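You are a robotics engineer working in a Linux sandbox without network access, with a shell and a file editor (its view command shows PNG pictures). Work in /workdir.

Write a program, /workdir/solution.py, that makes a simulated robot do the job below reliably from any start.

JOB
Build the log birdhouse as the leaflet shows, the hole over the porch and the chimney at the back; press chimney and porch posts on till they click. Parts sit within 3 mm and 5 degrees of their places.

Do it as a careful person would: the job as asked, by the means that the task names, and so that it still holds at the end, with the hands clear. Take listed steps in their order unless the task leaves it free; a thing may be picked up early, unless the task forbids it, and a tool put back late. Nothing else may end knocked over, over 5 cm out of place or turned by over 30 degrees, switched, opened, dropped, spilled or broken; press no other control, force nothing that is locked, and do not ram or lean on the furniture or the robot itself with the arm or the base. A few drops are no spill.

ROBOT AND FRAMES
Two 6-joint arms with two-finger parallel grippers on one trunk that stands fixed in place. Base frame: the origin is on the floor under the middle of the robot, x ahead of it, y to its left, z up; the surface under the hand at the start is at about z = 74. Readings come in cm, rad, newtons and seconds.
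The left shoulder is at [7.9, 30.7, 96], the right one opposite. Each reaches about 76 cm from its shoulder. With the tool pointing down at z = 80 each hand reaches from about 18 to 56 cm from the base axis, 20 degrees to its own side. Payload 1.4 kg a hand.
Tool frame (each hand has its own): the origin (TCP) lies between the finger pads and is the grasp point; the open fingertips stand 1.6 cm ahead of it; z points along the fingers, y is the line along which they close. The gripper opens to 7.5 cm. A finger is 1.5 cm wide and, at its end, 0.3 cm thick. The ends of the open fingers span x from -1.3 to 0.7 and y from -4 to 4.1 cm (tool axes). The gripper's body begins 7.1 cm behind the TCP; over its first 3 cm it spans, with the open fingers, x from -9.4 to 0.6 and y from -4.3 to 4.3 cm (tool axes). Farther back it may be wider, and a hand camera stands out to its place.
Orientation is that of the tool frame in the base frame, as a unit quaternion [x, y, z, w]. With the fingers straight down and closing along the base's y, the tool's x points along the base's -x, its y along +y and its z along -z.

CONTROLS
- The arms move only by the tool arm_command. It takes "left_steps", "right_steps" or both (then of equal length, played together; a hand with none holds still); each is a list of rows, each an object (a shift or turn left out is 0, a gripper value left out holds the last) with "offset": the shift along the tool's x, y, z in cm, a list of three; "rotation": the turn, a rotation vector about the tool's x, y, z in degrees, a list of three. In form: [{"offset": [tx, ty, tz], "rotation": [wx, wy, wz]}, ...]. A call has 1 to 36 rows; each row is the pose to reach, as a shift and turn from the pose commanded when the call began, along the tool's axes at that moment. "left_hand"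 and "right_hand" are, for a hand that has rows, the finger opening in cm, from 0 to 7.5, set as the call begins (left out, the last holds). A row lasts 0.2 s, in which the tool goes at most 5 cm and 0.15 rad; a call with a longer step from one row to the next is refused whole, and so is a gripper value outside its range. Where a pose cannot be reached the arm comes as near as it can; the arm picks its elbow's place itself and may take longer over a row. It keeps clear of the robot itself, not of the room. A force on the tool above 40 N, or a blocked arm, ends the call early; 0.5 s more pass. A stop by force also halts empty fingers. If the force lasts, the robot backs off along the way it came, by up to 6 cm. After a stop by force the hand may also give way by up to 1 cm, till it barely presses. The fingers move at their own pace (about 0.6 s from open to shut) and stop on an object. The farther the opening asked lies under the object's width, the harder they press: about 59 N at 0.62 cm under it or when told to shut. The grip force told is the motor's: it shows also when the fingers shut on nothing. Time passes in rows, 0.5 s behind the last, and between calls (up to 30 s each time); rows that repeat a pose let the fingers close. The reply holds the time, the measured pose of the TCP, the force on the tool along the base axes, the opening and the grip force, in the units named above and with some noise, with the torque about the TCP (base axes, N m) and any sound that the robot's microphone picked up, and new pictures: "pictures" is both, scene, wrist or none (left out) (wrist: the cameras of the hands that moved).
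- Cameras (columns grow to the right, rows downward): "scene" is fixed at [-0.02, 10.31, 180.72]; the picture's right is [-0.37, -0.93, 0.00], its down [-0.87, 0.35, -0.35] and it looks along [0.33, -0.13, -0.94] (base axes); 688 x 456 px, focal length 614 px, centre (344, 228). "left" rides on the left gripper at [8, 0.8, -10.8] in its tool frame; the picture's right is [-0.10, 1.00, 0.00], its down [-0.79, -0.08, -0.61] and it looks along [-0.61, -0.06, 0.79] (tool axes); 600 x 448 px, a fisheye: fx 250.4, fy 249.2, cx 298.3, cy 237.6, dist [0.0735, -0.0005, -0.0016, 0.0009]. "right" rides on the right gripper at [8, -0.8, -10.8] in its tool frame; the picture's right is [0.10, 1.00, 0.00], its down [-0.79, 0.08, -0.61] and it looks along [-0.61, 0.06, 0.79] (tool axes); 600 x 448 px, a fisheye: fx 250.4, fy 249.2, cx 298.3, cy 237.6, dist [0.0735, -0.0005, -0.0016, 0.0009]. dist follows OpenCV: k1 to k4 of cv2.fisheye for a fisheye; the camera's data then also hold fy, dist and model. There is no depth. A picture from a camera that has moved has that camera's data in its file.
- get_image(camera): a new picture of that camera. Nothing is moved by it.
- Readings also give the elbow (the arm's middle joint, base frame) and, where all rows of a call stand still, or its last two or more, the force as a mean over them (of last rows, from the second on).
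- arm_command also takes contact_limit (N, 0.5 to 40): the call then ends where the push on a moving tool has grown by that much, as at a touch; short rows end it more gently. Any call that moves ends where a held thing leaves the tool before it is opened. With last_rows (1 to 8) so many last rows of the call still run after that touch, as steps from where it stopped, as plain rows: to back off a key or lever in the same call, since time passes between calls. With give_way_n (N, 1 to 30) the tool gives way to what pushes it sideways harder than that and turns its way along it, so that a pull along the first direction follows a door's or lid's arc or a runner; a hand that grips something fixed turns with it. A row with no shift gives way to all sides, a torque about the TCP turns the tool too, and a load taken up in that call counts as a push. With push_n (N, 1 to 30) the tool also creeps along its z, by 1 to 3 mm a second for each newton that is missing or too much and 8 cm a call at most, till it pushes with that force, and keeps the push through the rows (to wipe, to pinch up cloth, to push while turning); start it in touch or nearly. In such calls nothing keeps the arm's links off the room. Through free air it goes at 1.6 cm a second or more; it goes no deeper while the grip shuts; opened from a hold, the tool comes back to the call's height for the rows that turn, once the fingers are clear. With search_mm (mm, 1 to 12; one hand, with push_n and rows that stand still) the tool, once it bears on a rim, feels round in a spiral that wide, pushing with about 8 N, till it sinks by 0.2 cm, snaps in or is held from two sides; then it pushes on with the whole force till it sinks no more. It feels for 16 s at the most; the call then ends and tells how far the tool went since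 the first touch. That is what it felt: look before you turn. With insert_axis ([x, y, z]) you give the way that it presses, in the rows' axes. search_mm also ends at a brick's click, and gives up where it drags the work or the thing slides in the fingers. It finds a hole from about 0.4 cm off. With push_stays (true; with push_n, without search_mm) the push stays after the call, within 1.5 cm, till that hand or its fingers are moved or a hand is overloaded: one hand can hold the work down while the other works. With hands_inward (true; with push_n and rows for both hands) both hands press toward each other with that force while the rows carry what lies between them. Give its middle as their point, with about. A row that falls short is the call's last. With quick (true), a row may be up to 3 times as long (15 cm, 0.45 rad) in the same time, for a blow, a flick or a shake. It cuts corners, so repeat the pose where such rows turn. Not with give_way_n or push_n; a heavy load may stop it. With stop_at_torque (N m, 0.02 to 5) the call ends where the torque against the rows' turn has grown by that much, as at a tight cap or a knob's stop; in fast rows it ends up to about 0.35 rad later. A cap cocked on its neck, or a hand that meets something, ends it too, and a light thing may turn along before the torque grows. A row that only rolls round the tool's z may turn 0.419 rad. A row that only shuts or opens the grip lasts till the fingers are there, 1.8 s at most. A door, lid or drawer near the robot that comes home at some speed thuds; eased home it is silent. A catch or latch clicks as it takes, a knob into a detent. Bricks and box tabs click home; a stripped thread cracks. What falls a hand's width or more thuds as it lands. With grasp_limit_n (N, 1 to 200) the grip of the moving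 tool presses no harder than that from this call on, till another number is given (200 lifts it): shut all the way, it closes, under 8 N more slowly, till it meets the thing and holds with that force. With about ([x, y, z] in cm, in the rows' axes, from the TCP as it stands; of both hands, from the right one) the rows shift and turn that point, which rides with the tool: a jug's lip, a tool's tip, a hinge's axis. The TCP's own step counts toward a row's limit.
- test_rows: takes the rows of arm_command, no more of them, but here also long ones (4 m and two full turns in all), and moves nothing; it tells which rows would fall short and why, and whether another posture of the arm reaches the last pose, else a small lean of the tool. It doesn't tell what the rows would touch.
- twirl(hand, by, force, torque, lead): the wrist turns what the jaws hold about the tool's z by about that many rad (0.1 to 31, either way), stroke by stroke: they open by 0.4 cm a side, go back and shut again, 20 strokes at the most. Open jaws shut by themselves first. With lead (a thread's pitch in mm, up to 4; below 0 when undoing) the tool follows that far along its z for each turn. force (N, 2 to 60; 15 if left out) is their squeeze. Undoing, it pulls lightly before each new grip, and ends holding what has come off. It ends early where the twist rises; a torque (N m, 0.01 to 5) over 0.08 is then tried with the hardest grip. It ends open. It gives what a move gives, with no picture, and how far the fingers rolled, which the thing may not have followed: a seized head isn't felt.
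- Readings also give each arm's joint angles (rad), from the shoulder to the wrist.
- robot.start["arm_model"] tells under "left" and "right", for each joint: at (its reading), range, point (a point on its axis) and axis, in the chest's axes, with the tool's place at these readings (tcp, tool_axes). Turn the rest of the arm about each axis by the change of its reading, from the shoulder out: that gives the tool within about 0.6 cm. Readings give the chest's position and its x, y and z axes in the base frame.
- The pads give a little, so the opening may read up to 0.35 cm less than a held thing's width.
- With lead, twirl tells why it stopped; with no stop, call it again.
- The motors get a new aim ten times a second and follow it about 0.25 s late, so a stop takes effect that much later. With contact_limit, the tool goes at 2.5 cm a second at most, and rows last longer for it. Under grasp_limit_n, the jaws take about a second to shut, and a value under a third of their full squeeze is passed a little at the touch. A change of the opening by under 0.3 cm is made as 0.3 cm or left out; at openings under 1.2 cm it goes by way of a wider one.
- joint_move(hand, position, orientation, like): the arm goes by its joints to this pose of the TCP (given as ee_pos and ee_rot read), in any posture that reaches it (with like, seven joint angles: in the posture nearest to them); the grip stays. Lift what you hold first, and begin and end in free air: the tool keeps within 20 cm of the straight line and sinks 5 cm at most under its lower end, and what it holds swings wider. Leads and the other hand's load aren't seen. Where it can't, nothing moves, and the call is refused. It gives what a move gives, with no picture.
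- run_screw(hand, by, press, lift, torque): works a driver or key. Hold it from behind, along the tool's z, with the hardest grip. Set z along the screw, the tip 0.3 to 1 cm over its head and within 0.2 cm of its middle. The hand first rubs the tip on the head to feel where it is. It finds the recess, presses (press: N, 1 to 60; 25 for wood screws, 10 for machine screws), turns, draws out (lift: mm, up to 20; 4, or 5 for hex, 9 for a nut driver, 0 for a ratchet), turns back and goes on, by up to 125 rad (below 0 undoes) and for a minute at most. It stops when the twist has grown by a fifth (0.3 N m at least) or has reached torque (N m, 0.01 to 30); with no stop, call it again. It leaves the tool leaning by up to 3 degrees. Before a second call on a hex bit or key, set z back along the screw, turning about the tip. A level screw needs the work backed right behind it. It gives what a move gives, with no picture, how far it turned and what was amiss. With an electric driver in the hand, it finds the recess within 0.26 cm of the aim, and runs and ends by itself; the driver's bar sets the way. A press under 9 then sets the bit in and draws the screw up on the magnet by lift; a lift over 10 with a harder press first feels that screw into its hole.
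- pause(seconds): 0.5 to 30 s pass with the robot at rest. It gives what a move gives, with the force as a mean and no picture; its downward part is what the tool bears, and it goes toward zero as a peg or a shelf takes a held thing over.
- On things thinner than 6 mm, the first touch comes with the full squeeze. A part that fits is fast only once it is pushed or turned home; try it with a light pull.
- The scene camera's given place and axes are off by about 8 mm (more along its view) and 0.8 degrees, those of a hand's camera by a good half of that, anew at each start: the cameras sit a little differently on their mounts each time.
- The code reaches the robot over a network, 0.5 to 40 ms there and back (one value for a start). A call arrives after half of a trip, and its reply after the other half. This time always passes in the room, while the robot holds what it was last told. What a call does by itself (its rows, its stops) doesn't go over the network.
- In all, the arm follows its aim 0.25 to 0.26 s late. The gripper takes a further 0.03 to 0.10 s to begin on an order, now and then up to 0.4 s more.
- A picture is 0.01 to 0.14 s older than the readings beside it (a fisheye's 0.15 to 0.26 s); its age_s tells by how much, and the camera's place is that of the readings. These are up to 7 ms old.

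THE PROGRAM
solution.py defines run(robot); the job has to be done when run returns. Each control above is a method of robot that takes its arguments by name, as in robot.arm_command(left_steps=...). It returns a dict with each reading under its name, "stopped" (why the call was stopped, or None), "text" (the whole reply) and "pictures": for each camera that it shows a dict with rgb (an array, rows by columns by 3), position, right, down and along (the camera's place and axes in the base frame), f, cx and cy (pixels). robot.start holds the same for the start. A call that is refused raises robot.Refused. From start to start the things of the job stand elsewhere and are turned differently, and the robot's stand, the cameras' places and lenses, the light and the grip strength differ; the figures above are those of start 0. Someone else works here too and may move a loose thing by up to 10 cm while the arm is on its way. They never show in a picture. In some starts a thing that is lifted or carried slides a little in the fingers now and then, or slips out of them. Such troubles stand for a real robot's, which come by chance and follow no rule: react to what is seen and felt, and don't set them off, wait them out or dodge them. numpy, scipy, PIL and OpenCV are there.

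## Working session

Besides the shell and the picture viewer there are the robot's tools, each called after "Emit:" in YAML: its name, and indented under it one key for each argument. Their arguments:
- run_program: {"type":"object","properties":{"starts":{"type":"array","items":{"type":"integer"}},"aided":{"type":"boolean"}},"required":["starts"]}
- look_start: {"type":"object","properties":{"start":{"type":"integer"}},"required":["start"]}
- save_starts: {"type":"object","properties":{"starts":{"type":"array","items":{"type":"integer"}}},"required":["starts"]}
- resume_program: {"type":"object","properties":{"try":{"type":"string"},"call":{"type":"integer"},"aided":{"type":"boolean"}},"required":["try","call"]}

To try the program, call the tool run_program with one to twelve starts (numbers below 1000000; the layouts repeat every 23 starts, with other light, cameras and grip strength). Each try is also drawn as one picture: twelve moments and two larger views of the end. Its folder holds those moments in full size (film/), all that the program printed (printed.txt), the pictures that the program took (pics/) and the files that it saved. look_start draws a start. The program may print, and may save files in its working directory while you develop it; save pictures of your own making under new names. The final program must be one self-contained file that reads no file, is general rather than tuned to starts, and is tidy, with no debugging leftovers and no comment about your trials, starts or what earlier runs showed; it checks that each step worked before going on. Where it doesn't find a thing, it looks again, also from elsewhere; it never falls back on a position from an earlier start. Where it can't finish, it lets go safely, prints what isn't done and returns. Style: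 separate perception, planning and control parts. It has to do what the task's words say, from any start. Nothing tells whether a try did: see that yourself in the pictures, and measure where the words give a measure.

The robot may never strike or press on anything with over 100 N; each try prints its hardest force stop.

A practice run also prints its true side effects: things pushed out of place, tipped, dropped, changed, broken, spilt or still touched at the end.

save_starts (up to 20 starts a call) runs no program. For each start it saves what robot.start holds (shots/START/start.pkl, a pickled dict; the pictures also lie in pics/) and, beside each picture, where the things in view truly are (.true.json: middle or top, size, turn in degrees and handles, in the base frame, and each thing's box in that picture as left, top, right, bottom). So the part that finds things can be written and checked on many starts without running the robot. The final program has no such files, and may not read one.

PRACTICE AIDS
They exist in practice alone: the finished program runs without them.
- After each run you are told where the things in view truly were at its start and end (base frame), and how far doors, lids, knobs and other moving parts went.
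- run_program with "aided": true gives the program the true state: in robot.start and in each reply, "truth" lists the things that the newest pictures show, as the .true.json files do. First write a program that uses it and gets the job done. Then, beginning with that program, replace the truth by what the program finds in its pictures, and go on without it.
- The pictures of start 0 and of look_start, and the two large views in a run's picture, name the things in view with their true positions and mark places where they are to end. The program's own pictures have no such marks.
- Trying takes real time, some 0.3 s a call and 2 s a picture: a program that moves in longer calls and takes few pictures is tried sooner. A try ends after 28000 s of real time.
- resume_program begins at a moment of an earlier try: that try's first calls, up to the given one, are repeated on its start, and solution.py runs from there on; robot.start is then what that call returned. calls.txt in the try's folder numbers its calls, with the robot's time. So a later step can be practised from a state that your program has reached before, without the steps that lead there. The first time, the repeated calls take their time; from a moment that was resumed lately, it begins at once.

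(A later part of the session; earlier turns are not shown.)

```bash
cd /workdir; sed -n 1,520p src/40_perception.py
```

```text
# =============================================================================
# Perception: pictures, edge fits, finding parts, and calibration
# =============================================================================

def ramp(value, low, high):
    return np.clip((value - low) / (high - low), 0, 1)


def sample(image, pixels, how=cv2.INTER_LINEAR):
    """Image values at a 2-D array of pixel positions; zero outside."""
    return cv2.remap(image, np.ascontiguousarray(pixels, np.float32), None, how)


class View:
    """A fisheye picture of a wrist camera, with the pose of the camera and its hand."""

    def __init__(self, model, reply, picture):
        self.model, self.opening = model, reply[model.side + "_width"]
        self.read = read_pose(reply, model.side)
        self.given_mount = inverse(self.read) @ camera_pose(picture)
        self.focal = np.array([picture["f"], picture["fy"]])
        self.centre = np.array([picture["cx"], picture["cy"]]) - 0.5
        self.distortion = np.r_[np.array(picture["dist"])[::-1], 1]
        self.rgb = picture["rgb"]
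        red, green, blue = np.moveaxis(self.rgb.astype(np.float32), 2, 0)
        tones = np.dstack([(red + green + blue) / 3, red - blue, 1.5 * green - 0.75 * (red + blue)])
        self.tones = cv2.GaussianBlur(tones, (0, 0), 0.6)
        self.wobble = np.zeros(6)
        self._colours = None
        self.place()
        self.open = self._open_pixels()

    def camera_for(self, errors):
        return self.model.true_pose(self.read, errors) @ self.given_mount @ self.model.mount_error(errors)

    def place(self):
        self.camera = self.camera_for(self.model.errors) @ from_twist(self.wobble)
        self.tool = self.camera @ inverse(self.given_mount @ self.model.mount_error())
        self.eye = self.camera[:3, 3]

    def pixels_of(self, local):
        """Pixel positions of points in the camera's frame."""
        across = np.hypot(local[..., X], local[..., Y]) + 1e-9
        angle = np.arctan2(across, local[..., Z])
        scale = angle * np.polyval(self.distortion, angle * angle) / across
        return local[..., :2] * scale[..., None] * self.focal + self.centre

    def project(self, points):
        return self.pixels_of((points - self.eye) @ self.camera[:3, :3])

    def _open_pixels(self):
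        """Mask of the pixels inside the lens that the hand does not cover."""
        mask = np.zeros(self.rgb.shape[:2], np.uint8)
        cv2.circle(mask, tuple(int(c) for c in self.centre), 296, 1, -1)
        for piece in hand_pieces(self.opening):
            points = (piece[:, None] + piece[None]).reshape(-1, 3) / 2
            outline = cv2.convexHull(self.project(apply(self.tool, points)).round().astype(np.int32))
            cv2.fillConvexPoly(mask, outline, 0)
        return cv2.erode(mask, np.ones((7, 7)), borderValue=0).astype(np.float32)

    def shows(self, points):
        """Which points fall on open pixels."""
        if not len(points):
            return np.zeros(0, bool)
        return sample(self.open, self.project(points)[None], cv2.INTER_NEAREST)[0] > 0

    @property
    def colours(self):
        """How warm, green, bright, brick red and unlike the table each pixel is, from 0 to 1."""
        if self._colours is None:
            self._colours = self._classify()
        return self._colours

    def _classify(self):
        smooth = cv2.GaussianBlur(self.rgb.astype(np.float32), (0, 0), 0.8)
        red, green, blue = np.moveaxis(np.log(smooth + 15) - 0.6 * np.log(268 - smooth), 2, 0)
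        tint = np.dstack([red - blue, green - (red + blue) / 2, (red + green + blue) / 3])
        spots = np.array(list(itertools.product(np.arange(30, 62), np.arange(-45, 46), [TABLE])))
        spots = spots[self.shows(spots)]
        seen = sample(tint, self.project(spots)[None])[0] if len(spots) > 50 else tint[self.open > 0]
        table = np.median(seen[seen[:, 0] <= np.median(seen[:, 0])], axis=0)
        tint[..., 2] -= table[2]
        tint[..., :2] -= table[:2] * np.exp(0.5 * np.minimum(tint[..., 2:], 0))
        bare = (np.abs(tint) < (0.22, 0.08, 0.5)).all(2) * self.open
        local = cv2.resize(np.dstack([tint * bare[..., None], bare]), None, fx=0.25, fy=0.25,
                           interpolation=cv2.INTER_AREA)
        local = cv2.resize(cv2.GaussianBlur(local, (0, 0), 6), self.open.shape[::-1])
        warmth, greenness, light = np.moveaxis(tint - local[..., :3] / (local[..., 3:] + 0.02), 2, 0)
        green = ramp(greenness - 0.3 * np.maximum(warmth, 0), 0.12, 0.24) * (1 - ramp(light, 0.9, 1.3))
        warm, bright = ramp(warmth, 0.18, 0.34), ramp(light, 0.2, 0.45)
        solid = np.maximum.reduce([warm, green, bright])
        red = ramp(-greenness - 0.15 * warmth, 0.04, 0.11) * ramp(warmth, 0.1, 0.25)
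        red = cv2.morphologyEx(red, cv2.MORPH_CLOSE, cv2.getStructuringElement(cv2.MORPH_ELLIPSE, (7, 7)))
        return np.dstack([np.maximum(warm, bright) * (1 - green), green, bright * (1 - ramp(warmth, 0.3, 0.6)),
                          red, solid]).astype(np.float32)

    def hidden(self, points, things, own=None):
        """Which points lie behind any of the things."""
        hidden = np.zeros(len(points), bool)
        for thing in things:
            into, rest = inverse(thing.pose), np.flatnonzero(~hidden)
            grow, short = (-0.01, 0.05) if thing is own else (0.04, 0.3)
            hidden[rest] = thing.shape.hides(apply(into, self.eye), apply(into, points[rest]), grow, short)
        return hidden


class Edges:
    """Model edge points of one rigid body that a view should show, and where it shows them."""

    def __init__(self, view, points, tangents, clarity=1.0):
        self.view, self.points, self.tangents, self.clarity = view, points, tangents, clarity

    @classmethod
    def of(cls, view, body, others):
        """The edges of a body, which is a list of things; the first one gives the frame."""
        points, tangents, clarity = [], [], []
        for thing in body:
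            shape = thing.shape
            toward = unit(apply(inverse(thing.pose), view.eye) - shape.points)
            facing = np.sort([(toward * shape.left).sum(1), (toward * shape.right).sum(1)], axis=0)
            keep = np.flatnonzero((facing[1] > 0) & ((facing[0] <= 0) | shape.sharp & (facing[0] > 0.25)))
            keep = keep[view.shows(apply(thing.pose, shape.points[keep]))]
            keep = keep[norm(apply(thing.pose, shape.points[keep]) - view.eye) > 8]
            keep = keep[~view.hidden(apply(thing.pose, shape.points[keep]), list(body) + list(others), thing)]
            local = inverse(body[0].pose) @ thing.pose
            points.append(apply(local, shape.points[keep]))
            tangents.append(shape.tangents[keep] @ local[:3, :3].T)
            clarity.append(shape.clarity[keep])
        return cls(view, np.vstack(points), np.vstack(tangents), np.concatenate(clarity))

    def search(self, relative, reach):
        """Finds the picture's edge near each point, for the body at a pose in the camera's frame."""
        expected = self.view.pixels_of(apply(relative, self.points))
        stretch = 100 * (self.view.pixels_of(apply(relative, self.points + 0.01 * self.tangents)) - expected)
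        along, self.weights = unit(stretch), self.clarity * np.clip(norm(stretch) / 2.5, 0.4, 3)
        self.normals = along[:, ::-1] * (-1, 1)
        offsets = np.arange(-reach - 1.5, reach + 1.6, 0.5)
        slope = self._slopes(expected, along, offsets)
        before, here, after = slope[:, :-2], slope[:, 1:-1], slope[:, 2:]
        merit = here * (here >= before) * (here > after) * np.exp(-0.5 * (offsets[2:-2] / (0.62 * reach)) ** 2)
        best = np.arange(len(merit)), merit.argmax(1)
        bend = np.minimum(before[best] - 2 * here[best] + after[best], -1e-3)
        found = offsets[2:-2][best[1]] + np.clip(0.25 * (before[best] - after[best]) / bend, -0.5, 0.5)
        self.pixels = expected + found[:, None] * self.normals
        self.strength = np.where(merit[best] > 0, here[best], 0)

    def _slopes(self, pixels, along, offsets):
        lines = pixels[:, None] + offsets[:, None] * self.normals[:, None]
        profile = sum(sample(self.view.tones, lines + side * along[:, None], cv2.INTER_CUBIC)
                      for side in (-1.2, 0, 1.2)) / 3
        return norm(profile[:, 2:] - profile[:, :-2])

    def misses(self, relative):
        return ((self.pixels - self.view.pixels_of(apply(relative, self.points))) * self.normals).sum(1)

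    def jacobian(self, relative):
        """Pixels that each point moves across its edge for a twist of the body."""
        steps = relative @ pose(p=1e-3 * np.eye(4, 3))
        across = (self.view.pixels_of(apply(steps, self.points)) * self.normals).sum(2)
        slopes = (across[:3] - across[3]).T * 1e3
        return np.c_[slopes, np.cross(self.points, slopes)]

    def equations(self, relative, tolerance):
        """Normal equations for a twist of the body, with far misses weighted down."""
        miss, jacobian = self.misses(relative), self.jacobian(relative)
        weight = 0.8 * self.weights * ramp(self.strength, 3, 25) ** 2 / (1 + (miss / tolerance) ** 2) ** 2
        return jacobian.T * weight @ jacobian, jacobian.T @ (weight * miss)

    def agreement(self, relative):
        """From 0 to 1 for each point: how surely the picture has an edge there."""
        return ramp(self.strength, 4, 12) * (1 - ramp(np.abs(self.misses(relative)), 0.7, 1.5))


class Outline(Edges):
    """Edges that are only sought where a large convex thing ends and the table begins."""

    def _slopes(self, pixels, along, offsets):
        outward = np.sign(((pixels - (pixels.min(0) + pixels.max(0)) / 2) * self.normals).sum(1))[:, None]

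        def solid(distances):
            return np.mean([sample(self.view.colours, pixels[:, None] + (offsets[1:-1] + d * outward)[..., None]
                                   * self.normals[:, None])[..., SOLID] for d in distances], axis=0)

        return 40 * np.maximum(solid((-1, -3, -6, -10, -15)) - solid((1, 2, 3)) - 0.4, 0)


class Mortar(Edges):
    """The pale joints between a chimney's bricks, which show its distance and tilt better than its outline does."""

    @classmethod
    def of(cls, view, body, others):
        eye = apply(inverse(body[0].pose), view.eye)
        faces = [face for face in turn(Z, np.arange(4) * np.pi / 2) if unit(eye - BRICK_FACE * face[:, X]) @ face[:, X] > 0.35]
        lines = np.array([MORTAR_LINES @ face.T for face in faces]).reshape(-1, 2, 3)
        lines = lines[view.shows(apply(body[0].pose, lines[:, 0]))]
        return cls(view, lines[:, 0], lines[:, 1])

    def _slopes(self, pixels, along, offsets):
        def paleness(across):
            lines = pixels[:, None] + (offsets[1:-1, None] + across) * self.normals[:, None]
            return sum(sample(self.view.tones, lines + side * along[:, None], cv2.INTER_CUBIC)
                       for side in (-1, 0, 1)) @ (1, -0.3, 0)

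        return np.maximum(paleness(0) - (paleness(-2.5) + paleness(2.5)) / 2, 0)


COARSE, MEDIUM, FINE = (10, 7, 5, 3, 2, 2), (5, 3, 2, 2), (3, 2, 2)
ON_TABLE = np.array([1.0, 1.0, 0.08, 0.15 * DEG, 0.15 * DEG, 10 * DEG])
FREE = np.array([1.0, 1.0, 1.0, 3 * DEG, 3 * DEG, 5 * DEG])
PROPPED = np.array([1.2, 1.2, 0.8, 6 * DEG, 6 * DEG, 8 * DEG])
NEARBY = np.array([0.3, 0.3, 0.2, 0.4 * DEG, 0.4 * DEG, 1 * DEG])
PLAY = np.array([0.07, 0.07, 0.04, 0.12 * DEG, 0.12 * DEG, 0.3 * DEG])
IN_HAND = np.array([0.25, 0.05, 0.25, 0.7 * DEG, 2 * DEG, 0.7 * DEG])
SLID = np.array([0.9, 0.07, 0.6, 1 * DEG, 12 * DEG, 1 * DEG])
WOBBLE = np.array([0.04] * 3 + [0.07 * DEG] * 3)


class Fit:
    """Moves a body from its given pose till its edges lie on those of the views.

    The spread tells how far it may be off, along and about the axes of a frame.
    The support is the share of its expected edges that the pictures confirm.
    While that is poor, the fit starts again from other poses.
    """

    def __init__(self, views, body, others=(), spread=ON_TABLE, reaches=MEDIUM, frame=None, restarts=0,
                 enough=0.82, finder=Edges):
        self.start = body[0].pose
        into_axes = adjoint(inverse(pose(p=self.start[:3, 3]) if frame is None else frame) @ self.start)
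        self.prior = into_axes.T / spread ** 2 @ into_axes
        self.edges = [e for e in (finder.of(view, body, others) for view in views) if len(e.points) >= 8]
        self.count = sum(len(edges.points) for edges in self.edges)
        best = self._descend(self.start, reaches)
        if restarts and self.edges:
            best = self._descend(self._improve(best, restarts, enough)[1], (2,))
        self.support, self.pose = best

    def _improve(self, best, restarts, enough):
        """Tries steps that move the edges by a few pixels, and now and then a fresh start."""
        jacobian = np.vstack([edges.jacobian(self.relative(edges)) for edges in self.edges])
        visible = jacobian.T @ jacobian / len(jacobian)
        near, far = (np.linalg.cholesky(np.linalg.inv(m)) for m in (2 * self.prior + visible / 6, 1.5 * self.prior))
        for number, kick in enumerate(np.random.default_rng(0).normal(size=(restarts, 6))):
            if best[0] > enough:
                break
            if number % 3 == 2:
                result = self._descend(self.start @ from_twist(far @ kick), COARSE)
            else:
                result = self._descend(best[1] @ from_twist(near @ kick), MEDIUM)
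            best = max(best, result, key=self._merit)
        return best

    def _merit(self, result):
        support, where = result
        offset = to_twist(inverse(self.start) @ where)
        return support - 0.03 * np.log1p(offset @ self.prior @ offset / 4)

    def _descend(self, start, reaches):
        self.pose = start
        for reach in reaches:
            for edges in self.edges:
                edges.search(self.relative(edges), reach)
            for _ in range(2):
                stiffness, pull = self.prior, -self.prior @ to_twist(inverse(self.start) @ self.pose)
                for edges in self.edges:
                    matrix, vector = self._equations(edges, 0.4 * reach, shaky=len(self.edges) > 1)
                    stiffness, pull = stiffness + matrix, pull + vector
                self.pose = self.pose @ from_twist(np.linalg.solve(stiffness, pull))
        confirmed = sum(edges.weights @ edges.agreement(self.relative(edges)) for edges in self.edges)
        return confirmed / (sum(edges.weights.sum() for edges in self.edges) + 5), self.pose

    def relative(self, edges):
        return inverse(edges.view.camera) @ self.pose

    def _equations(self, edges, tolerance, shaky):
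        matrix, vector = edges.equations(self.relative(edges), tolerance)
        if not shaky:
            return matrix, vector
        carry = adjoint(inverse(self.relative(edges)))
        soften = np.linalg.inv(np.eye(6) + matrix @ (carry * WOBBLE ** 2) @ carry.T)
        return soften @ matrix, soften @ vector


class RedPatch:
    """The brick red that one view shows about a chimney's place, on a level grid through its middle."""

    BRICKS, CAP = (Shape([piece], step=2) for piece in CHIMNEY_SHAPE.pieces)

    def __init__(self, view, chimney, others):
        offsets = np.array(list(itertools.product(np.arange(-6.5, 6.6, 0.2), repeat=2)))
        cells = chimney.middle + np.insert(offsets[norm(offsets) < 6.5], Z, 0, axis=1)
        cells = cells[view.shows(cells)]
        self.eye, self.cells = view.eye, cells[~view.hidden(cells + 0.3 * (cells - view.eye), others)]
        self.red = sample(view.colours, view.project(self.cells)[None])[0, :, RED] if len(self.cells) else np.zeros(0)
        self.shows_bricks = self.red.sum() > 30

    def _covered(self, where):
        eye, beyond = (apply(inverse(where), p) for p in (self.eye, self.cells + 0.5 * (self.cells - self.eye)))
        covered = self.BRICKS.hides(eye, beyond, 0, 0)
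        if eye[Z] > self.CAP.low[Z]:
            covered[covered] = ~self.CAP.hides(eye, beyond[covered], 0, 0)
        return covered

    def match(self, where):
        """Shifts a chimney onto the red; returns how well its bricks then cover that, and its pose."""
        covered = self._covered(where)
        for _ in range(2):
            if self.shows_bricks and covered.any():
                where = pose(p=np.average(self.cells, 0, self.red) - self.cells[covered].mean(0)) @ where
                covered = self._covered(where)
        return (self.red[covered].sum() + 8) / (np.maximum(self.red, covered).sum() + 8), where


class BrickMatch:
    """Places a chimney on the table so that its bricks cover the red in the views, most exactly in the first.

    Its edges would not serve: the mortar has stronger ones, and the cap may be as grey as the table.
    One view alone may not tell where the cap is.
    """

    def __init__(self, views, chimney, others):
        self.patches = sorted((RedPatch(view, chimney, others) for view in views), key=lambda p: not p.shows_bricks)
        self.count, self.support, self.pose = sum(len(p.cells) for p in self.patches) // 20, 0.0, chimney.pose
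        if not any(patch.shows_bricks for patch in self.patches):
            return
        flat = pose(p=np.r_[chimney.middle[:2], TABLE])
        starts = [flat @ spin(Z, yaw * DEG) @ rests[0] for rests, span in zip(CHIMNEY.rests, (360, 90))
                  for yaw in range(0, span, 15)]

        def merit(result):
            return result[0] + 0.015 * result[1][:3, Z] @ chimney.pose[:3, Z]

        best = max(map(self._match, starts), key=merit)
        for step in np.array([7, 4, 2]) * DEG:
            turned_a_bit = (turned_about_middle(chimney.at(best[1]), side * step).pose for side in (1, 0, -1))
            best = max(map(self._match, turned_a_bit), key=merit)
        self.support = best[0]
        self.pose = min(best[1] @ CHIMNEY.symmetries, key=lambda where: gap(where, chimney.pose)[1])

    def _match(self, start):
        cover, where = self.patches[0].match(start)
        further = [patch.match(where) for patch in self.patches[1:]]
        return np.mean([cover] + [share - 0.06 * max(gap(where, there)[0] - 0.7, 0) for share, there in further]), where


def best_views(views, thing, others, count):
    """The views that show a thing largest and most fully."""
    probes = apply(thing.pose, thing.kind.hull.points[::3])
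    probes += 0.15 * (thing.middle - probes)
    rated = []
    for view in views:
        shown = view.shows(probes)
        if shown.mean() > 0.3:
            shown[shown] = ~view.hidden(probes[shown], others)
            offset = view.eye - thing.middle
            rated.append((shown.mean() ** 2 * (0.3 + unit(offset)[Z]) / norm(offset) ** 2, view))
    return [view for merit, view in sorted(rated, key=lambda r: -r[0])[:count] if merit > 0]


def colour_share(views, thing, others=()):
    """How much of what the views show at a thing's place has its colour."""
    probes = apply(thing.pose, thing.kind.hull.points)
    probes += 0.3 * (probes.mean(0) - probes)
    values = [np.zeros(1)]
    for view in views:
        shown = probes[view.shows(probes)]
        shown = shown[~view.hidden(shown, others)]
        if len(shown):
            values.append(sample(view.colours, view.project(shown)[None])[0, :, thing.kind.colour])
    return np.concatenate(values).mean()


class Map:
    """What the views show at a few heights over the table, as seen from above."""

    CELL, HEIGHTS = 0.4, (1.0, 3.5, 6.0)

    def __init__(self, views, others=(), low=(12, -64), high=(80, 60), heights=HEIGHTS):
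        xs, ys = (np.arange(a, b, self.CELL) for a, b in zip(low, high))
        self.cells = np.stack(np.meshgrid(xs, ys, indexing="ij"), -1)
        self.heights = heights
        masks = [self._mask(view, others) for view in views]
        self.layers = [self._layer(views, masks, TABLE + height) for height in heights]

    @staticmethod
    def _mask(view, others):
        mask = view.open.copy()
        for piece in (apply(thing.pose, p) for thing in others for p in thing.shape.pieces):
            if apply(inverse(view.camera), piece)[:, Z].min() > 0:
                cv2.fillConvexPoly(mask, cv2.convexHull(view.project(piece).round().astype(np.int32)), 0)
        return mask

    def _layer(self, views, masks, z):
        points = np.insert(self.cells, Z, z, axis=-1)
        total, weights = 0.7e-3, 1e-3
        for view, mask in zip(views, masks):
            pixels, offset = view.project(points), view.eye - points
            weight = (sample(mask, pixels) * (30 / norm(offset)) ** 2 * unit(offset)[..., Z] ** 2)[..., None]
            total, weights = total + weight * sample(view.colours, pixels), weights + weight
        return ramp(total / weights, 0.45, 0.92).astype(np.float32)

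    def candidates(self, kind, rest):
        """Yields the matches (score, pose on the table) of a kind in a resting pose, best first."""
        reach = int(kind.hull.radius / self.CELL) + 4
        grid = np.stack(np.meshgrid(*[np.arange(-reach, reach + 1) * self.CELL] * 2, indexing="ij"), -1)
        yaws = np.arange(0, np.pi, (15 if kind.hull.radius < 4 else 6) * DEG)
        scores = np.array([self._match(kind, spin(Z, yaw) @ rest, grid) for yaw in yaws])
        best = scores.max(0)
        while True:
            cell = np.unravel_index(best.argmax(), best.shape)
            where = pose(turn(Z, yaws[scores[:, cell[0], cell[1]].argmax()]), np.r_[self.cells[cell], TABLE])
            yield best[cell], where
            best[self.under(Thing(kind, where @ rest), 1.2)] = -1

    def under(self, thing, margin):
        """Mask of the cells that a thing stands on."""
        points = np.insert(self.cells.reshape(-1, 2), Z, TABLE + self.heights[0], axis=1)
        near = thing.kind.hull.distance(apply(inverse(thing.pose), points), margin + 0.1) < margin
        return near.reshape(self.cells.shape[:2])

    def erase(self, thing):
        self.layers[0][self.under(thing, 0.4)] = 0

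    def _match(self, kind, where, grid):
        distances = [kind.hull.distance(apply(inverse(where), np.insert(grid.reshape(-1, 2), Z, z, axis=1)), 3)
                     .reshape(grid.shape[:2]) for z in self.heights]
        inside = [(d < -0.1) / (np.array(distances) < -0.1).sum() for d in distances]
        around = [(d > 0.35) & (distances[0] < 1.1) for d in distances]
        shares = np.array([0.7, 0.2, 0.1][:len(self.heights)])
        score = 0
        for layer, body, ring, share in zip(self.layers, inside, around, shares / shares.sum()):
            for channel, kernel in ((kind.colour, body), (SOLID, -share * ring / ring.sum())):
                if kernel.any():
                    score = score + cv2.filter2D(layer[..., channel], -1, kernel, borderType=cv2.BORDER_CONSTANT)
        return score


class Ground:
    """The table top: how far it surely reaches toward the robot, and where things stand that are not known parts."""

    FOREIGN_HEIGHT = 22.0

    def __init__(self, views, things):
        chart = Map(views, things, heights=(0.3,))
        self.origin, self.size = chart.cells[0, 0], chart.cells.shape[:2]
        feet = np.vstack([apply(thing.pose, thing.shape.corners) for thing in things])[:, :2]
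        sides = ConvexHull(np.vstack([feet, feet + (40, 0)])).equations
        self.inside = -(chart.cells @ sides[:, :2].T + sides[:, 2]).max(-1)
        solid = (chart.layers[0][..., SOLID] > 0.65) & (self.field(things) > 0.8)
        solid = (solid & (chart.cells[..., X] > feet[:, X].min() + 1)).astype(np.uint8)
        solid = cv2.morphologyEx(solid, cv2.MORPH_OPEN, np.ones((2, 2)))
        self.foreign = self._distances(1 - solid) - self._distances(solid)
        _, _, stats, centres = cv2.connectedComponentsWithStats(solid)
        areas, places = stats[1:, cv2.CC_STAT_AREA] * Map.CELL ** 2, self.origin + centres[1:, ::-1] * Map.CELL
        self.blobs = [(area, np.r_[place, TABLE + 1]) for area, place in zip(areas, places) if area > 2]

    @staticmethod
    def _distances(mask):
        return np.minimum(cv2.distanceTransform(mask, cv2.DIST_L2, 5) * Map.CELL, 50)

    def _cells(self, points):
        return ((points[..., :2] - self.origin) / Map.CELL).round().astype(np.int32)

    def field(self, things):
        """Each cell's distance from the things, as seen from above."""
        free = np.ones(self.size, np.uint8)
        for thing in things:
            corners = self._cells(apply(thing.pose, thing.shape.corners))
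            cv2.fillConvexPoly(free, cv2.convexHull(np.ascontiguousarray(corners[:, ::-1])), 0)
        return self._distances(free)

    def lookup(self, field, points):
        return field[tuple(np.moveaxis(np.clip(self._cells(points), 0, np.array(self.size) - 1), -1, 0))]

    def from_foreign(self, points):
        return np.maximum(self.lookup(self.foreign, points), points[..., Z] - TABLE - self.FOREIGN_HEIGHT)


def rest_of(thing):
    """The way of resting on the table that is nearest to the thing's pose."""
    rests = np.array(list(itertools.chain(*thing.kind.rests)))[:, None] @ thing.kind.symmetries
    return max(rests.reshape(-1, 4, 4), key=lambda rest: rest[Z, :3] @ thing.pose[Z, :3])


def level(thing):
    """The pose of the thing resting on the table that is nearest to its own."""
    rest = rest_of(thing)
    flat = thing.pose @ inverse(rest)
    return pose(turn(Z, heading(flat)), (flat[X, 3], flat[Y, 3], TABLE)) @ rest


def overlap(a, b):
    """Whether two things would take up the same room."""
    probes = [apply(inverse(q.pose) @ p.pose, (p.kind.hull.points + p.kind.hull.points.mean(0)) / 2)
              for p, q in ((a, b), (b, a))]
    return min(b.kind.hull.distance(probes[0], 1).min(), a.kind.hull.distance(probes[1], 1).min()) < 0


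def touching(thing, others, margin):
    points = apply(thing.pose, thing.shape.points)
    return any(other.shape.distance(apply(inverse(other.pose), points), margin + 1).min() < margin for other in others)


def find_parts(views, wanted, known, fallen=False):
    """Finds loose parts on the table, large ones first; wanted counts them by kind. Fallen ones may be propped.

    Returns the sure finds, and the doubtful ones in the order in which they deserve a closer look.
    """
    chart, found, doubtful, sought = Map(views, known), [], [], Counter(wanted)
    sought[BACK_GABLE] += sought.pop(FRONT_GABLE, 0)

    def missing(kind):
        return sum(thing.kind is kind for thing in found) < sought[kind]

    def is_free(thing):
        return not any(overlap(thing, other) for other in found + list(known))

    for thing in known:
        chart.erase(thing)
    for kind in sorted(+sought, key=lambda k: -k.shape.radius):
```

```bash
cd /workdir; sed -n 520,800p src/40_perception.py
```

```text
    for kind in sorted(+sought, key=lambda k: -k.shape.radius):
        for score, where in itertools.islice(chart.candidates(kind, kind.rests[0][0]), sought[kind] + 8):
            if score < (0.12 if kind in STUBS else 0.2) or not missing(kind):
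                break
            guesses = [Thing(kind, where @ rest) for rest in kind.rests[0]]
            thing = {CHIMNEY: confirm_chimney, POST: confirm_post}.get(kind, confirm)(views, guesses, found + list(known))
            if fallen and thing.support < 0.8 and kind not in STUBS and touching(guesses[0], known, 0.5):
                thing = max(thing, confirm_propped(views, guesses, found + list(known)), key=lambda t: t.support)
            thing.merit = thing.support + 0.5 * score
            if thing.support > 0.8 and score > 0.5 and is_free(thing):
                found.append(thing)
                chart.erase(thing)
            else:
                doubtful.append(thing)
    doubtful.sort(key=lambda thing: -thing.merit)
    for thing in doubtful:
        if thing.support > 0.66 and missing(thing.kind) and is_free(thing):
            found.append(thing)
    doubtful = [thing for thing in doubtful if missing(thing.kind) and is_free(thing)]
    sure = [thing for thing in found if settle_details(views, thing, wanted, found + list(known))]
    sure = [thing for thing in sure if sum(other.kind is thing.kind for other in sure) <= wanted[thing.kind]]
    return sure, [thing for thing in found if thing not in sure] + doubtful


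def likely_places(ground, doubtful, wanted, known):
    """Where to look for parts that are wanted: at doubtful finds, and at unexplained patches of about their size."""
    areas = [np.prod(np.sort(kind.shape.high - kind.shape.low)[1:]) for kind in wanted]
    patches = [place for area, place in ground.blobs if 0.25 * min(areas) < area < 3 * max(areas)]
    places = [(2 * thing.support, thing.middle) for thing in doubtful if thing.support > 0.38]
    places += [(1.0, place) for place in patches]
    middles = np.array([thing.middle for thing in known])
    places.sort(key=lambda lead: norm(middles - lead[1]).min() / 25 - lead[0])
    return [place for _, place in places if abs(place[Y]) < 58 and place[X] < 76]


def settle_details(views, thing, wanted, others):
    """Tells which gable it is and which way round the roof stands; False if the views leave that open."""
    others = [other for other in others if other is not thing]
    if thing.kind in GABLES:
        kinds = [kind for kind in GABLES if wanted[kind]]
        if len(kinds) > 1:
            hole = entrance_evidence(views, thing, others)
            if hole is None:
                return False
            kinds = [FRONT_GABLE if hole > 0.4 else BACK_GABLE]
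        thing.kind, thing.shape = kinds[0], kinds[0].shape
    elif thing.kind is ROOF:
        peg = peg_evidence(views, thing, others)
        thing.pose = thing.pose @ HALF_TURN if peg < 0 else thing.pose
        return abs(peg) > 0.15
    return True


def peg_evidence(views, roof, others):
    """How much brighter the place of the roof's light peg looks than the same place at the other end."""
    ends = np.array([[(0, end * CHIMNEY_Y + y, RIDGE + 0.6) for y in (-0.15, 0, 0.15)] for end in (1, -1)])
    contrasts = []
    for view in best_views(views, roof, others, 6):
        points = apply(Fit([view], [roof], others, NEARBY, FINE).pose, ends.reshape(-1, 3))
        if view.shows(points).all():
            here, there = sample(view.tones, view.project(points).reshape(2, 3, 2))[..., 0].mean(1)
            contrasts.append(np.log((here + 10) / (there + 10)))
    return np.mean(contrasts) if contrasts else 0.0


def entrance_evidence(views, gable, others):
    """How much of an entrance hole's rim the views confirm on a gable; None if none shows its face."""
    trial, scores = Thing(FRONT_GABLE, gable.pose), []
    for view in views:
        if abs(unit(view.eye - gable.middle) @ gable.pose[:3, Y]) > 0.35 and norm(view.eye - gable.middle) < 50:
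            fit = Fit([view], [trial], others, NEARBY, FINE)
            for edges in fit.edges if fit.support > 0.4 else ():
                on_rim = norm(edges.points[:, [X, Z]] - (0, 2.8)) < 1.5
                if on_rim.sum() > 18:
                    scores.append(edges.agreement(fit.relative(edges))[on_rim].mean())
    return np.median(scores) if scores else None


def fit_part(views, thing, others, spread, reaches=COARSE[1:]):
    """Fits a part. A log is also tried one notch's edge farther along, where it looks much the same."""
    best = Fit(views, [thing], others, spread, reaches, restarts=3)
    if thing.kind in LOGS and best.support < 0.93:
        shifted = [Fit(views, [thing.at(best.pose @ shift(x))], others, spread) for x in (1.1, -1.1)]
        best = max([best] + shifted, key=lambda fit: fit.support)
    return best


def support_for(views, thing, others):
    """How well the views confirm a thing, when each camera may be a little off."""
    fits = [sight_part(view, thing, others) if thing.kind in STUBS else
            Fit([view], [thing], others, NEARBY * 1.3, MEDIUM, restarts=6) for view in views]
    return sum(fit.support * fit.count for fit in fits) / (sum(fit.count for fit in fits) + 1)


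def other_length(views, log, others):
    """The log of the other length, flush with this one at one end, if the views show rather that; else None."""
    kind = next(kind for kind in LOGS if kind.colour == log.kind.colour and kind is not log.kind)
    extra = LONG_SHAPE.high[X] - SHORT_SHAPE.high[X]
    fit = max((Fit(views, [Thing(kind, log.pose @ shift(x))], others) for x in (extra, -extra)),
              key=lambda fit: fit.support)
    rival = Thing(kind, fit.pose if log.propped else level(Thing(kind, fit.pose)))
    return rival if fit.support > 0.5 and support_for(views, rival, others) > support_for(views, log, others) else None


def confirm_chimney(views, guesses, others):
    fit = BrickMatch(best_views(views, guesses[0], others, 3), guesses[0], others)
    thing = guesses[0].at(fit.pose)
    thing.support = fit.support
    return thing


def confirm_post(views, guesses, others):
    """Fits a post in each of its best views alone, as they may disagree by more than it is thick."""
    chosen = best_views(views, guesses[0], others, 3)
    fits = [max((sight_part(view, guess, others) for guess in guesses), key=lambda fit: fit.support) for view in chosen]
    thing = guesses[0].at(level(guesses[0].at(fits[0].pose)) if fits else guesses[0].pose)
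    agreeing = [fit.support * (norm(thing.at(fit.pose).middle - thing.middle) < 1.8) for fit in fits]
    coloured = fits and colour_share(chosen[:1], thing, others) > 0.4
    thing.support = min(agreeing[0], max(agreeing[1:], default=0.7) + 0.05) if coloured else 0
    return thing


def confirm(views, guesses, others):
    """Fits each guess at one thing on the table and returns the best, with its support.

    A tall thing hides the table behind it, so it may stand nearer than it seemed.
    """
    chosen, height = best_views(views, guesses[0], others, 3), guesses[0].middle[Z] - TABLE
    nearer = unit(sum((view.eye - guesses[0].middle) * (1, 1, 0) for view in chosen) + np.zeros(3))
    spread, fits = ON_TABLE * np.r_[0.7, 0.7, 1, 1, 1, 0.7], []
    for step in np.arange(0, 0.7 * height, 1.3):
        if not fits or max(fit.support for fit in fits) < 0.66:
            fits += [fit_part(chosen, guess.at(pose(p=step * nearer) @ guess.pose), others, spread) for guess in guesses]
    best = max(fits, key=lambda fit: fit.support + 0.05 * fit.pose[Z, Z])
    thing = guesses[0].at(level(guesses[0].at(best.pose)))
    return rate(chosen, thing, others, best.support)


def confirm_propped(views, guesses, others):
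    """Like confirm, for a thing that may rest on one of the others; that takes two near views."""
    chosen = [view for view in best_views(views, guesses[0], others, 3) if norm(view.eye - guesses[0].middle) < 40]
    fits = [Fit(chosen, [guess.at(raised(guess.pose, rise))], others, PROPPED, (20, 14) + COARSE, restarts=9)
            for guess in guesses for rise in (0.8, 2.0)]
    best = max(fits, key=lambda fit: fit.support)
    best = fit_part(chosen, guesses[0].at(best.pose), others, PROPPED, MEDIUM)
    thing = guesses[0].at(best.pose)
    thing.propped = thing.middle[Z] > thing.at(level(thing)).middle[Z] + 0.4 and touching(thing, others, 0.6)
    return rate(chosen, thing, others, best.support * thing.propped * (len(chosen) > 1))


def rate(views, thing, others, support):
    """Gives a thing the support of its fit, unless its colour or its length is wrong."""
    thing.support = support if colour_share(views, thing, others) > 0.4 else 0
    if 0.4 < thing.support < 0.8:
        thing.support = max(thing.support, support_for(views, thing, others) - 0.05)
    if thing.kind in LOGS and 0.5 < thing.support < 0.92 and other_length(views, thing, others):
        thing.support = 0
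    return thing


def register(view, things):
    """Corrects a view's camera pose, from scratch, by the known things; tells whether that worked."""
    view.wobble = np.zeros(6)
    view.place()
    near = sorted((t for t in things if view.shows(t.middle[None])[0]), key=lambda t: norm(t.middle - view.eye))[:7]
    if len(near) < 2:
        return False
    fit = Fit([view], near, [t for t in things if t not in near], NEARBY * 2, COARSE[1:], restarts=6)
    if fit.support > 0.6:
        view.wobble = to_twist(inverse(view.camera) @ near[0].pose @ inverse(fit.pose) @ view.camera)
        view.place()
    return fit.support > 0.6


def has_gone(view, thing, others):
    """Whether a view clearly shows bare table where a thing was, or not the edges of a tall one."""
    probes = apply(thing.pose, thing.kind.hull.points)
    probes = probes + 0.3 * (probes.mean(0) - probes)
    shown = probes[view.shows(probes)]
    shown = shown[~view.hidden(shown, others)]
    if norm(thing.middle - view.eye) > 35 or len(shown) < 0.6 * len(probes):
        return False
    if thing.kind is CHIMNEY and end_on(view.eye, thing):
        return False
    if thing.kind in GABLES + [ROOF] and norm(thing.middle - view.eye) < 28 and sight_part(view, thing, others).support < 0.35:
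        return True
    return sample(view.colours, view.project(shown)[None])[0, :, SOLID].mean() < 0.3


def turned_about_middle(thing, angle):
    """The thing, turned about the vertical where it lies."""
    return thing.at(pose(p=thing.middle) @ spin(Z, angle) @ pose(p=-thing.middle) @ thing.pose)


def end_on(eye, thing):
    """Whether a chimney or post shows one of its ends to an eye, rather than its side."""
    return abs(unit(eye - thing.middle) @ thing.pose[:3, Z]) > 0.55


def complements(eye, other, chimney):
    """Whether an eye sees a chimney from another side than the other one, and one of them sees an end of it."""
    apart = unit(eye - chimney.middle) @ unit(other - chimney.middle) < 0.8
    return apart and (end_on(other, chimney) or end_on(eye + (0, 0, 4), chimney))


def sight_part(view, thing, others):
    """Fits a loose part in a close view.

    A log may also have rolled over; a post may have turned, or lie the other way round, which shows on its side.
    """
    def fit(guess):
        return fit_part([view], guess, others, NEARBY * (2, 2, 0.8, 1, 1, 4), COARSE)

    if thing.kind is CHIMNEY:
        return BrickMatch([view], thing, others)
    best = fit(thing)
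    if thing.kind in LOGS and best.support < 0.85:
        return max(best, fit(thing.at(thing.pose @ spin(X, np.pi / 2))), key=lambda f: f.support)
    if thing.kind is not POST or thing.pose[Z, Z] > 0.7:
        return best
    for angle in np.array([18, -18, 35, -35]) * DEG if best.support < 0.7 else ():
        best = max(best, fit(turned_about_middle(thing, angle)), key=lambda f: f.support)
    if end_on(view.eye, thing.at(best.pose)):
        return best
    return max(best, fit(turned_about_middle(thing.at(best.pose), np.pi)), key=lambda f: f.support)


def sight_held(view, held):
    """Fits the part in the hand; unless it is plainly where it was, also as if it had slid."""
    pads, body = view.tool @ shift(z=0.8), [held.at(view.tool @ held.pose)]
    best = Fit([view], body, (), IN_HAND, MEDIUM, pads, restarts=24, enough=0.88)
    if best.support < 0.76:
        slid = Fit([view], body, (), SLID, (20, 14) + COARSE, pads, restarts=60)
        slid = Fit([view], [held.at(slid.pose)], (), IN_HAND, MEDIUM, pads, restarts=24, enough=0.88)
        best = slid if slid.support > best.support + 0.03 + 7 / (best.count + 1) else best
    if held.kind is CHIMNEY:
        fits = [Fit([view], [held.at(start)], (), SLID * (0.6, 1.4, 0.8, 2, 0.8, 3), (4,) + FINE, pads, restarts=12,
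                    enough=0.7, finder=Mortar) for start in (best.pose, body[0].pose)]
        return max((fit for fit in fits if fit.support > 0.55), key=lambda fit: fit.support, default=best)
    return best


def sight_house(view, house, others):
    return Fit([view], house, others, NEARBY * (2, 2, 0.6, 0.6, 0.6, 1.5), (20, 14) + COARSE, restarts=24)


def sight_closely(view, thing, others):
    """The pose of one part of a body that has been fitted as a whole; its parts have a little play."""
    fit = Fit([view], [thing], others, PLAY, FINE, frame=pose(p=thing.middle))
    return fit.pose if fit.support > 0.5 else thing.pose


def misfit(thing, goal):
    """How far a thing's farthest end is from where it should be, sideways and upward."""
    half = (thing.shape.high - thing.shape.low) / 2
    reach = half * (half == half.max())
    ends = thing.shape.middle + np.array([reach, -reach]) * 0.7
    offsets = apply(thing.pose, ends) - apply(goal, ends)
    return norm(offsets[:, :2]).max(), offsets[:, Z].max()


def lock_on_floor(view, near, turns):
    """A sure fit of the floor near a pose in a view whose camera may be some degrees off, or None."""
    def fit(start):
        plate = Thing(FLOOR, start)
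        plate.shape = FLOOR.hull
        spread = FREE * (3, 3, 3, 0.7, 0.7, 1)
        start = Fit([view], [plate], spread=spread, reaches=(36, 28, 20, 14, 9, 6), finder=Outline).pose
        start = Fit([view], [Thing(FLOOR, start)], spread=FREE, reaches=COARSE[1:4]).pose
        return Fit([view], [Thing(FLOOR, start)], spread=FREE, restarts=6)

    def starts():
        yield from (near @ rest for rest in turns)
        chart = Map([view], (), near[:2, 3] - 18, near[:2, 3] + 18, heights=(PLATE - 0.3,))
        where = next(chart.candidates(FLOOR, pose()))[1]
        where = min((where @ rest for rest in FLOOR.rests[0]), key=lambda start: gap(start, near)[1])
        yield from (where @ rest for rest in turns)

    return next((f for f in map(fit, starts()) if f.support > 0.72 and f.count > 250), None)
```

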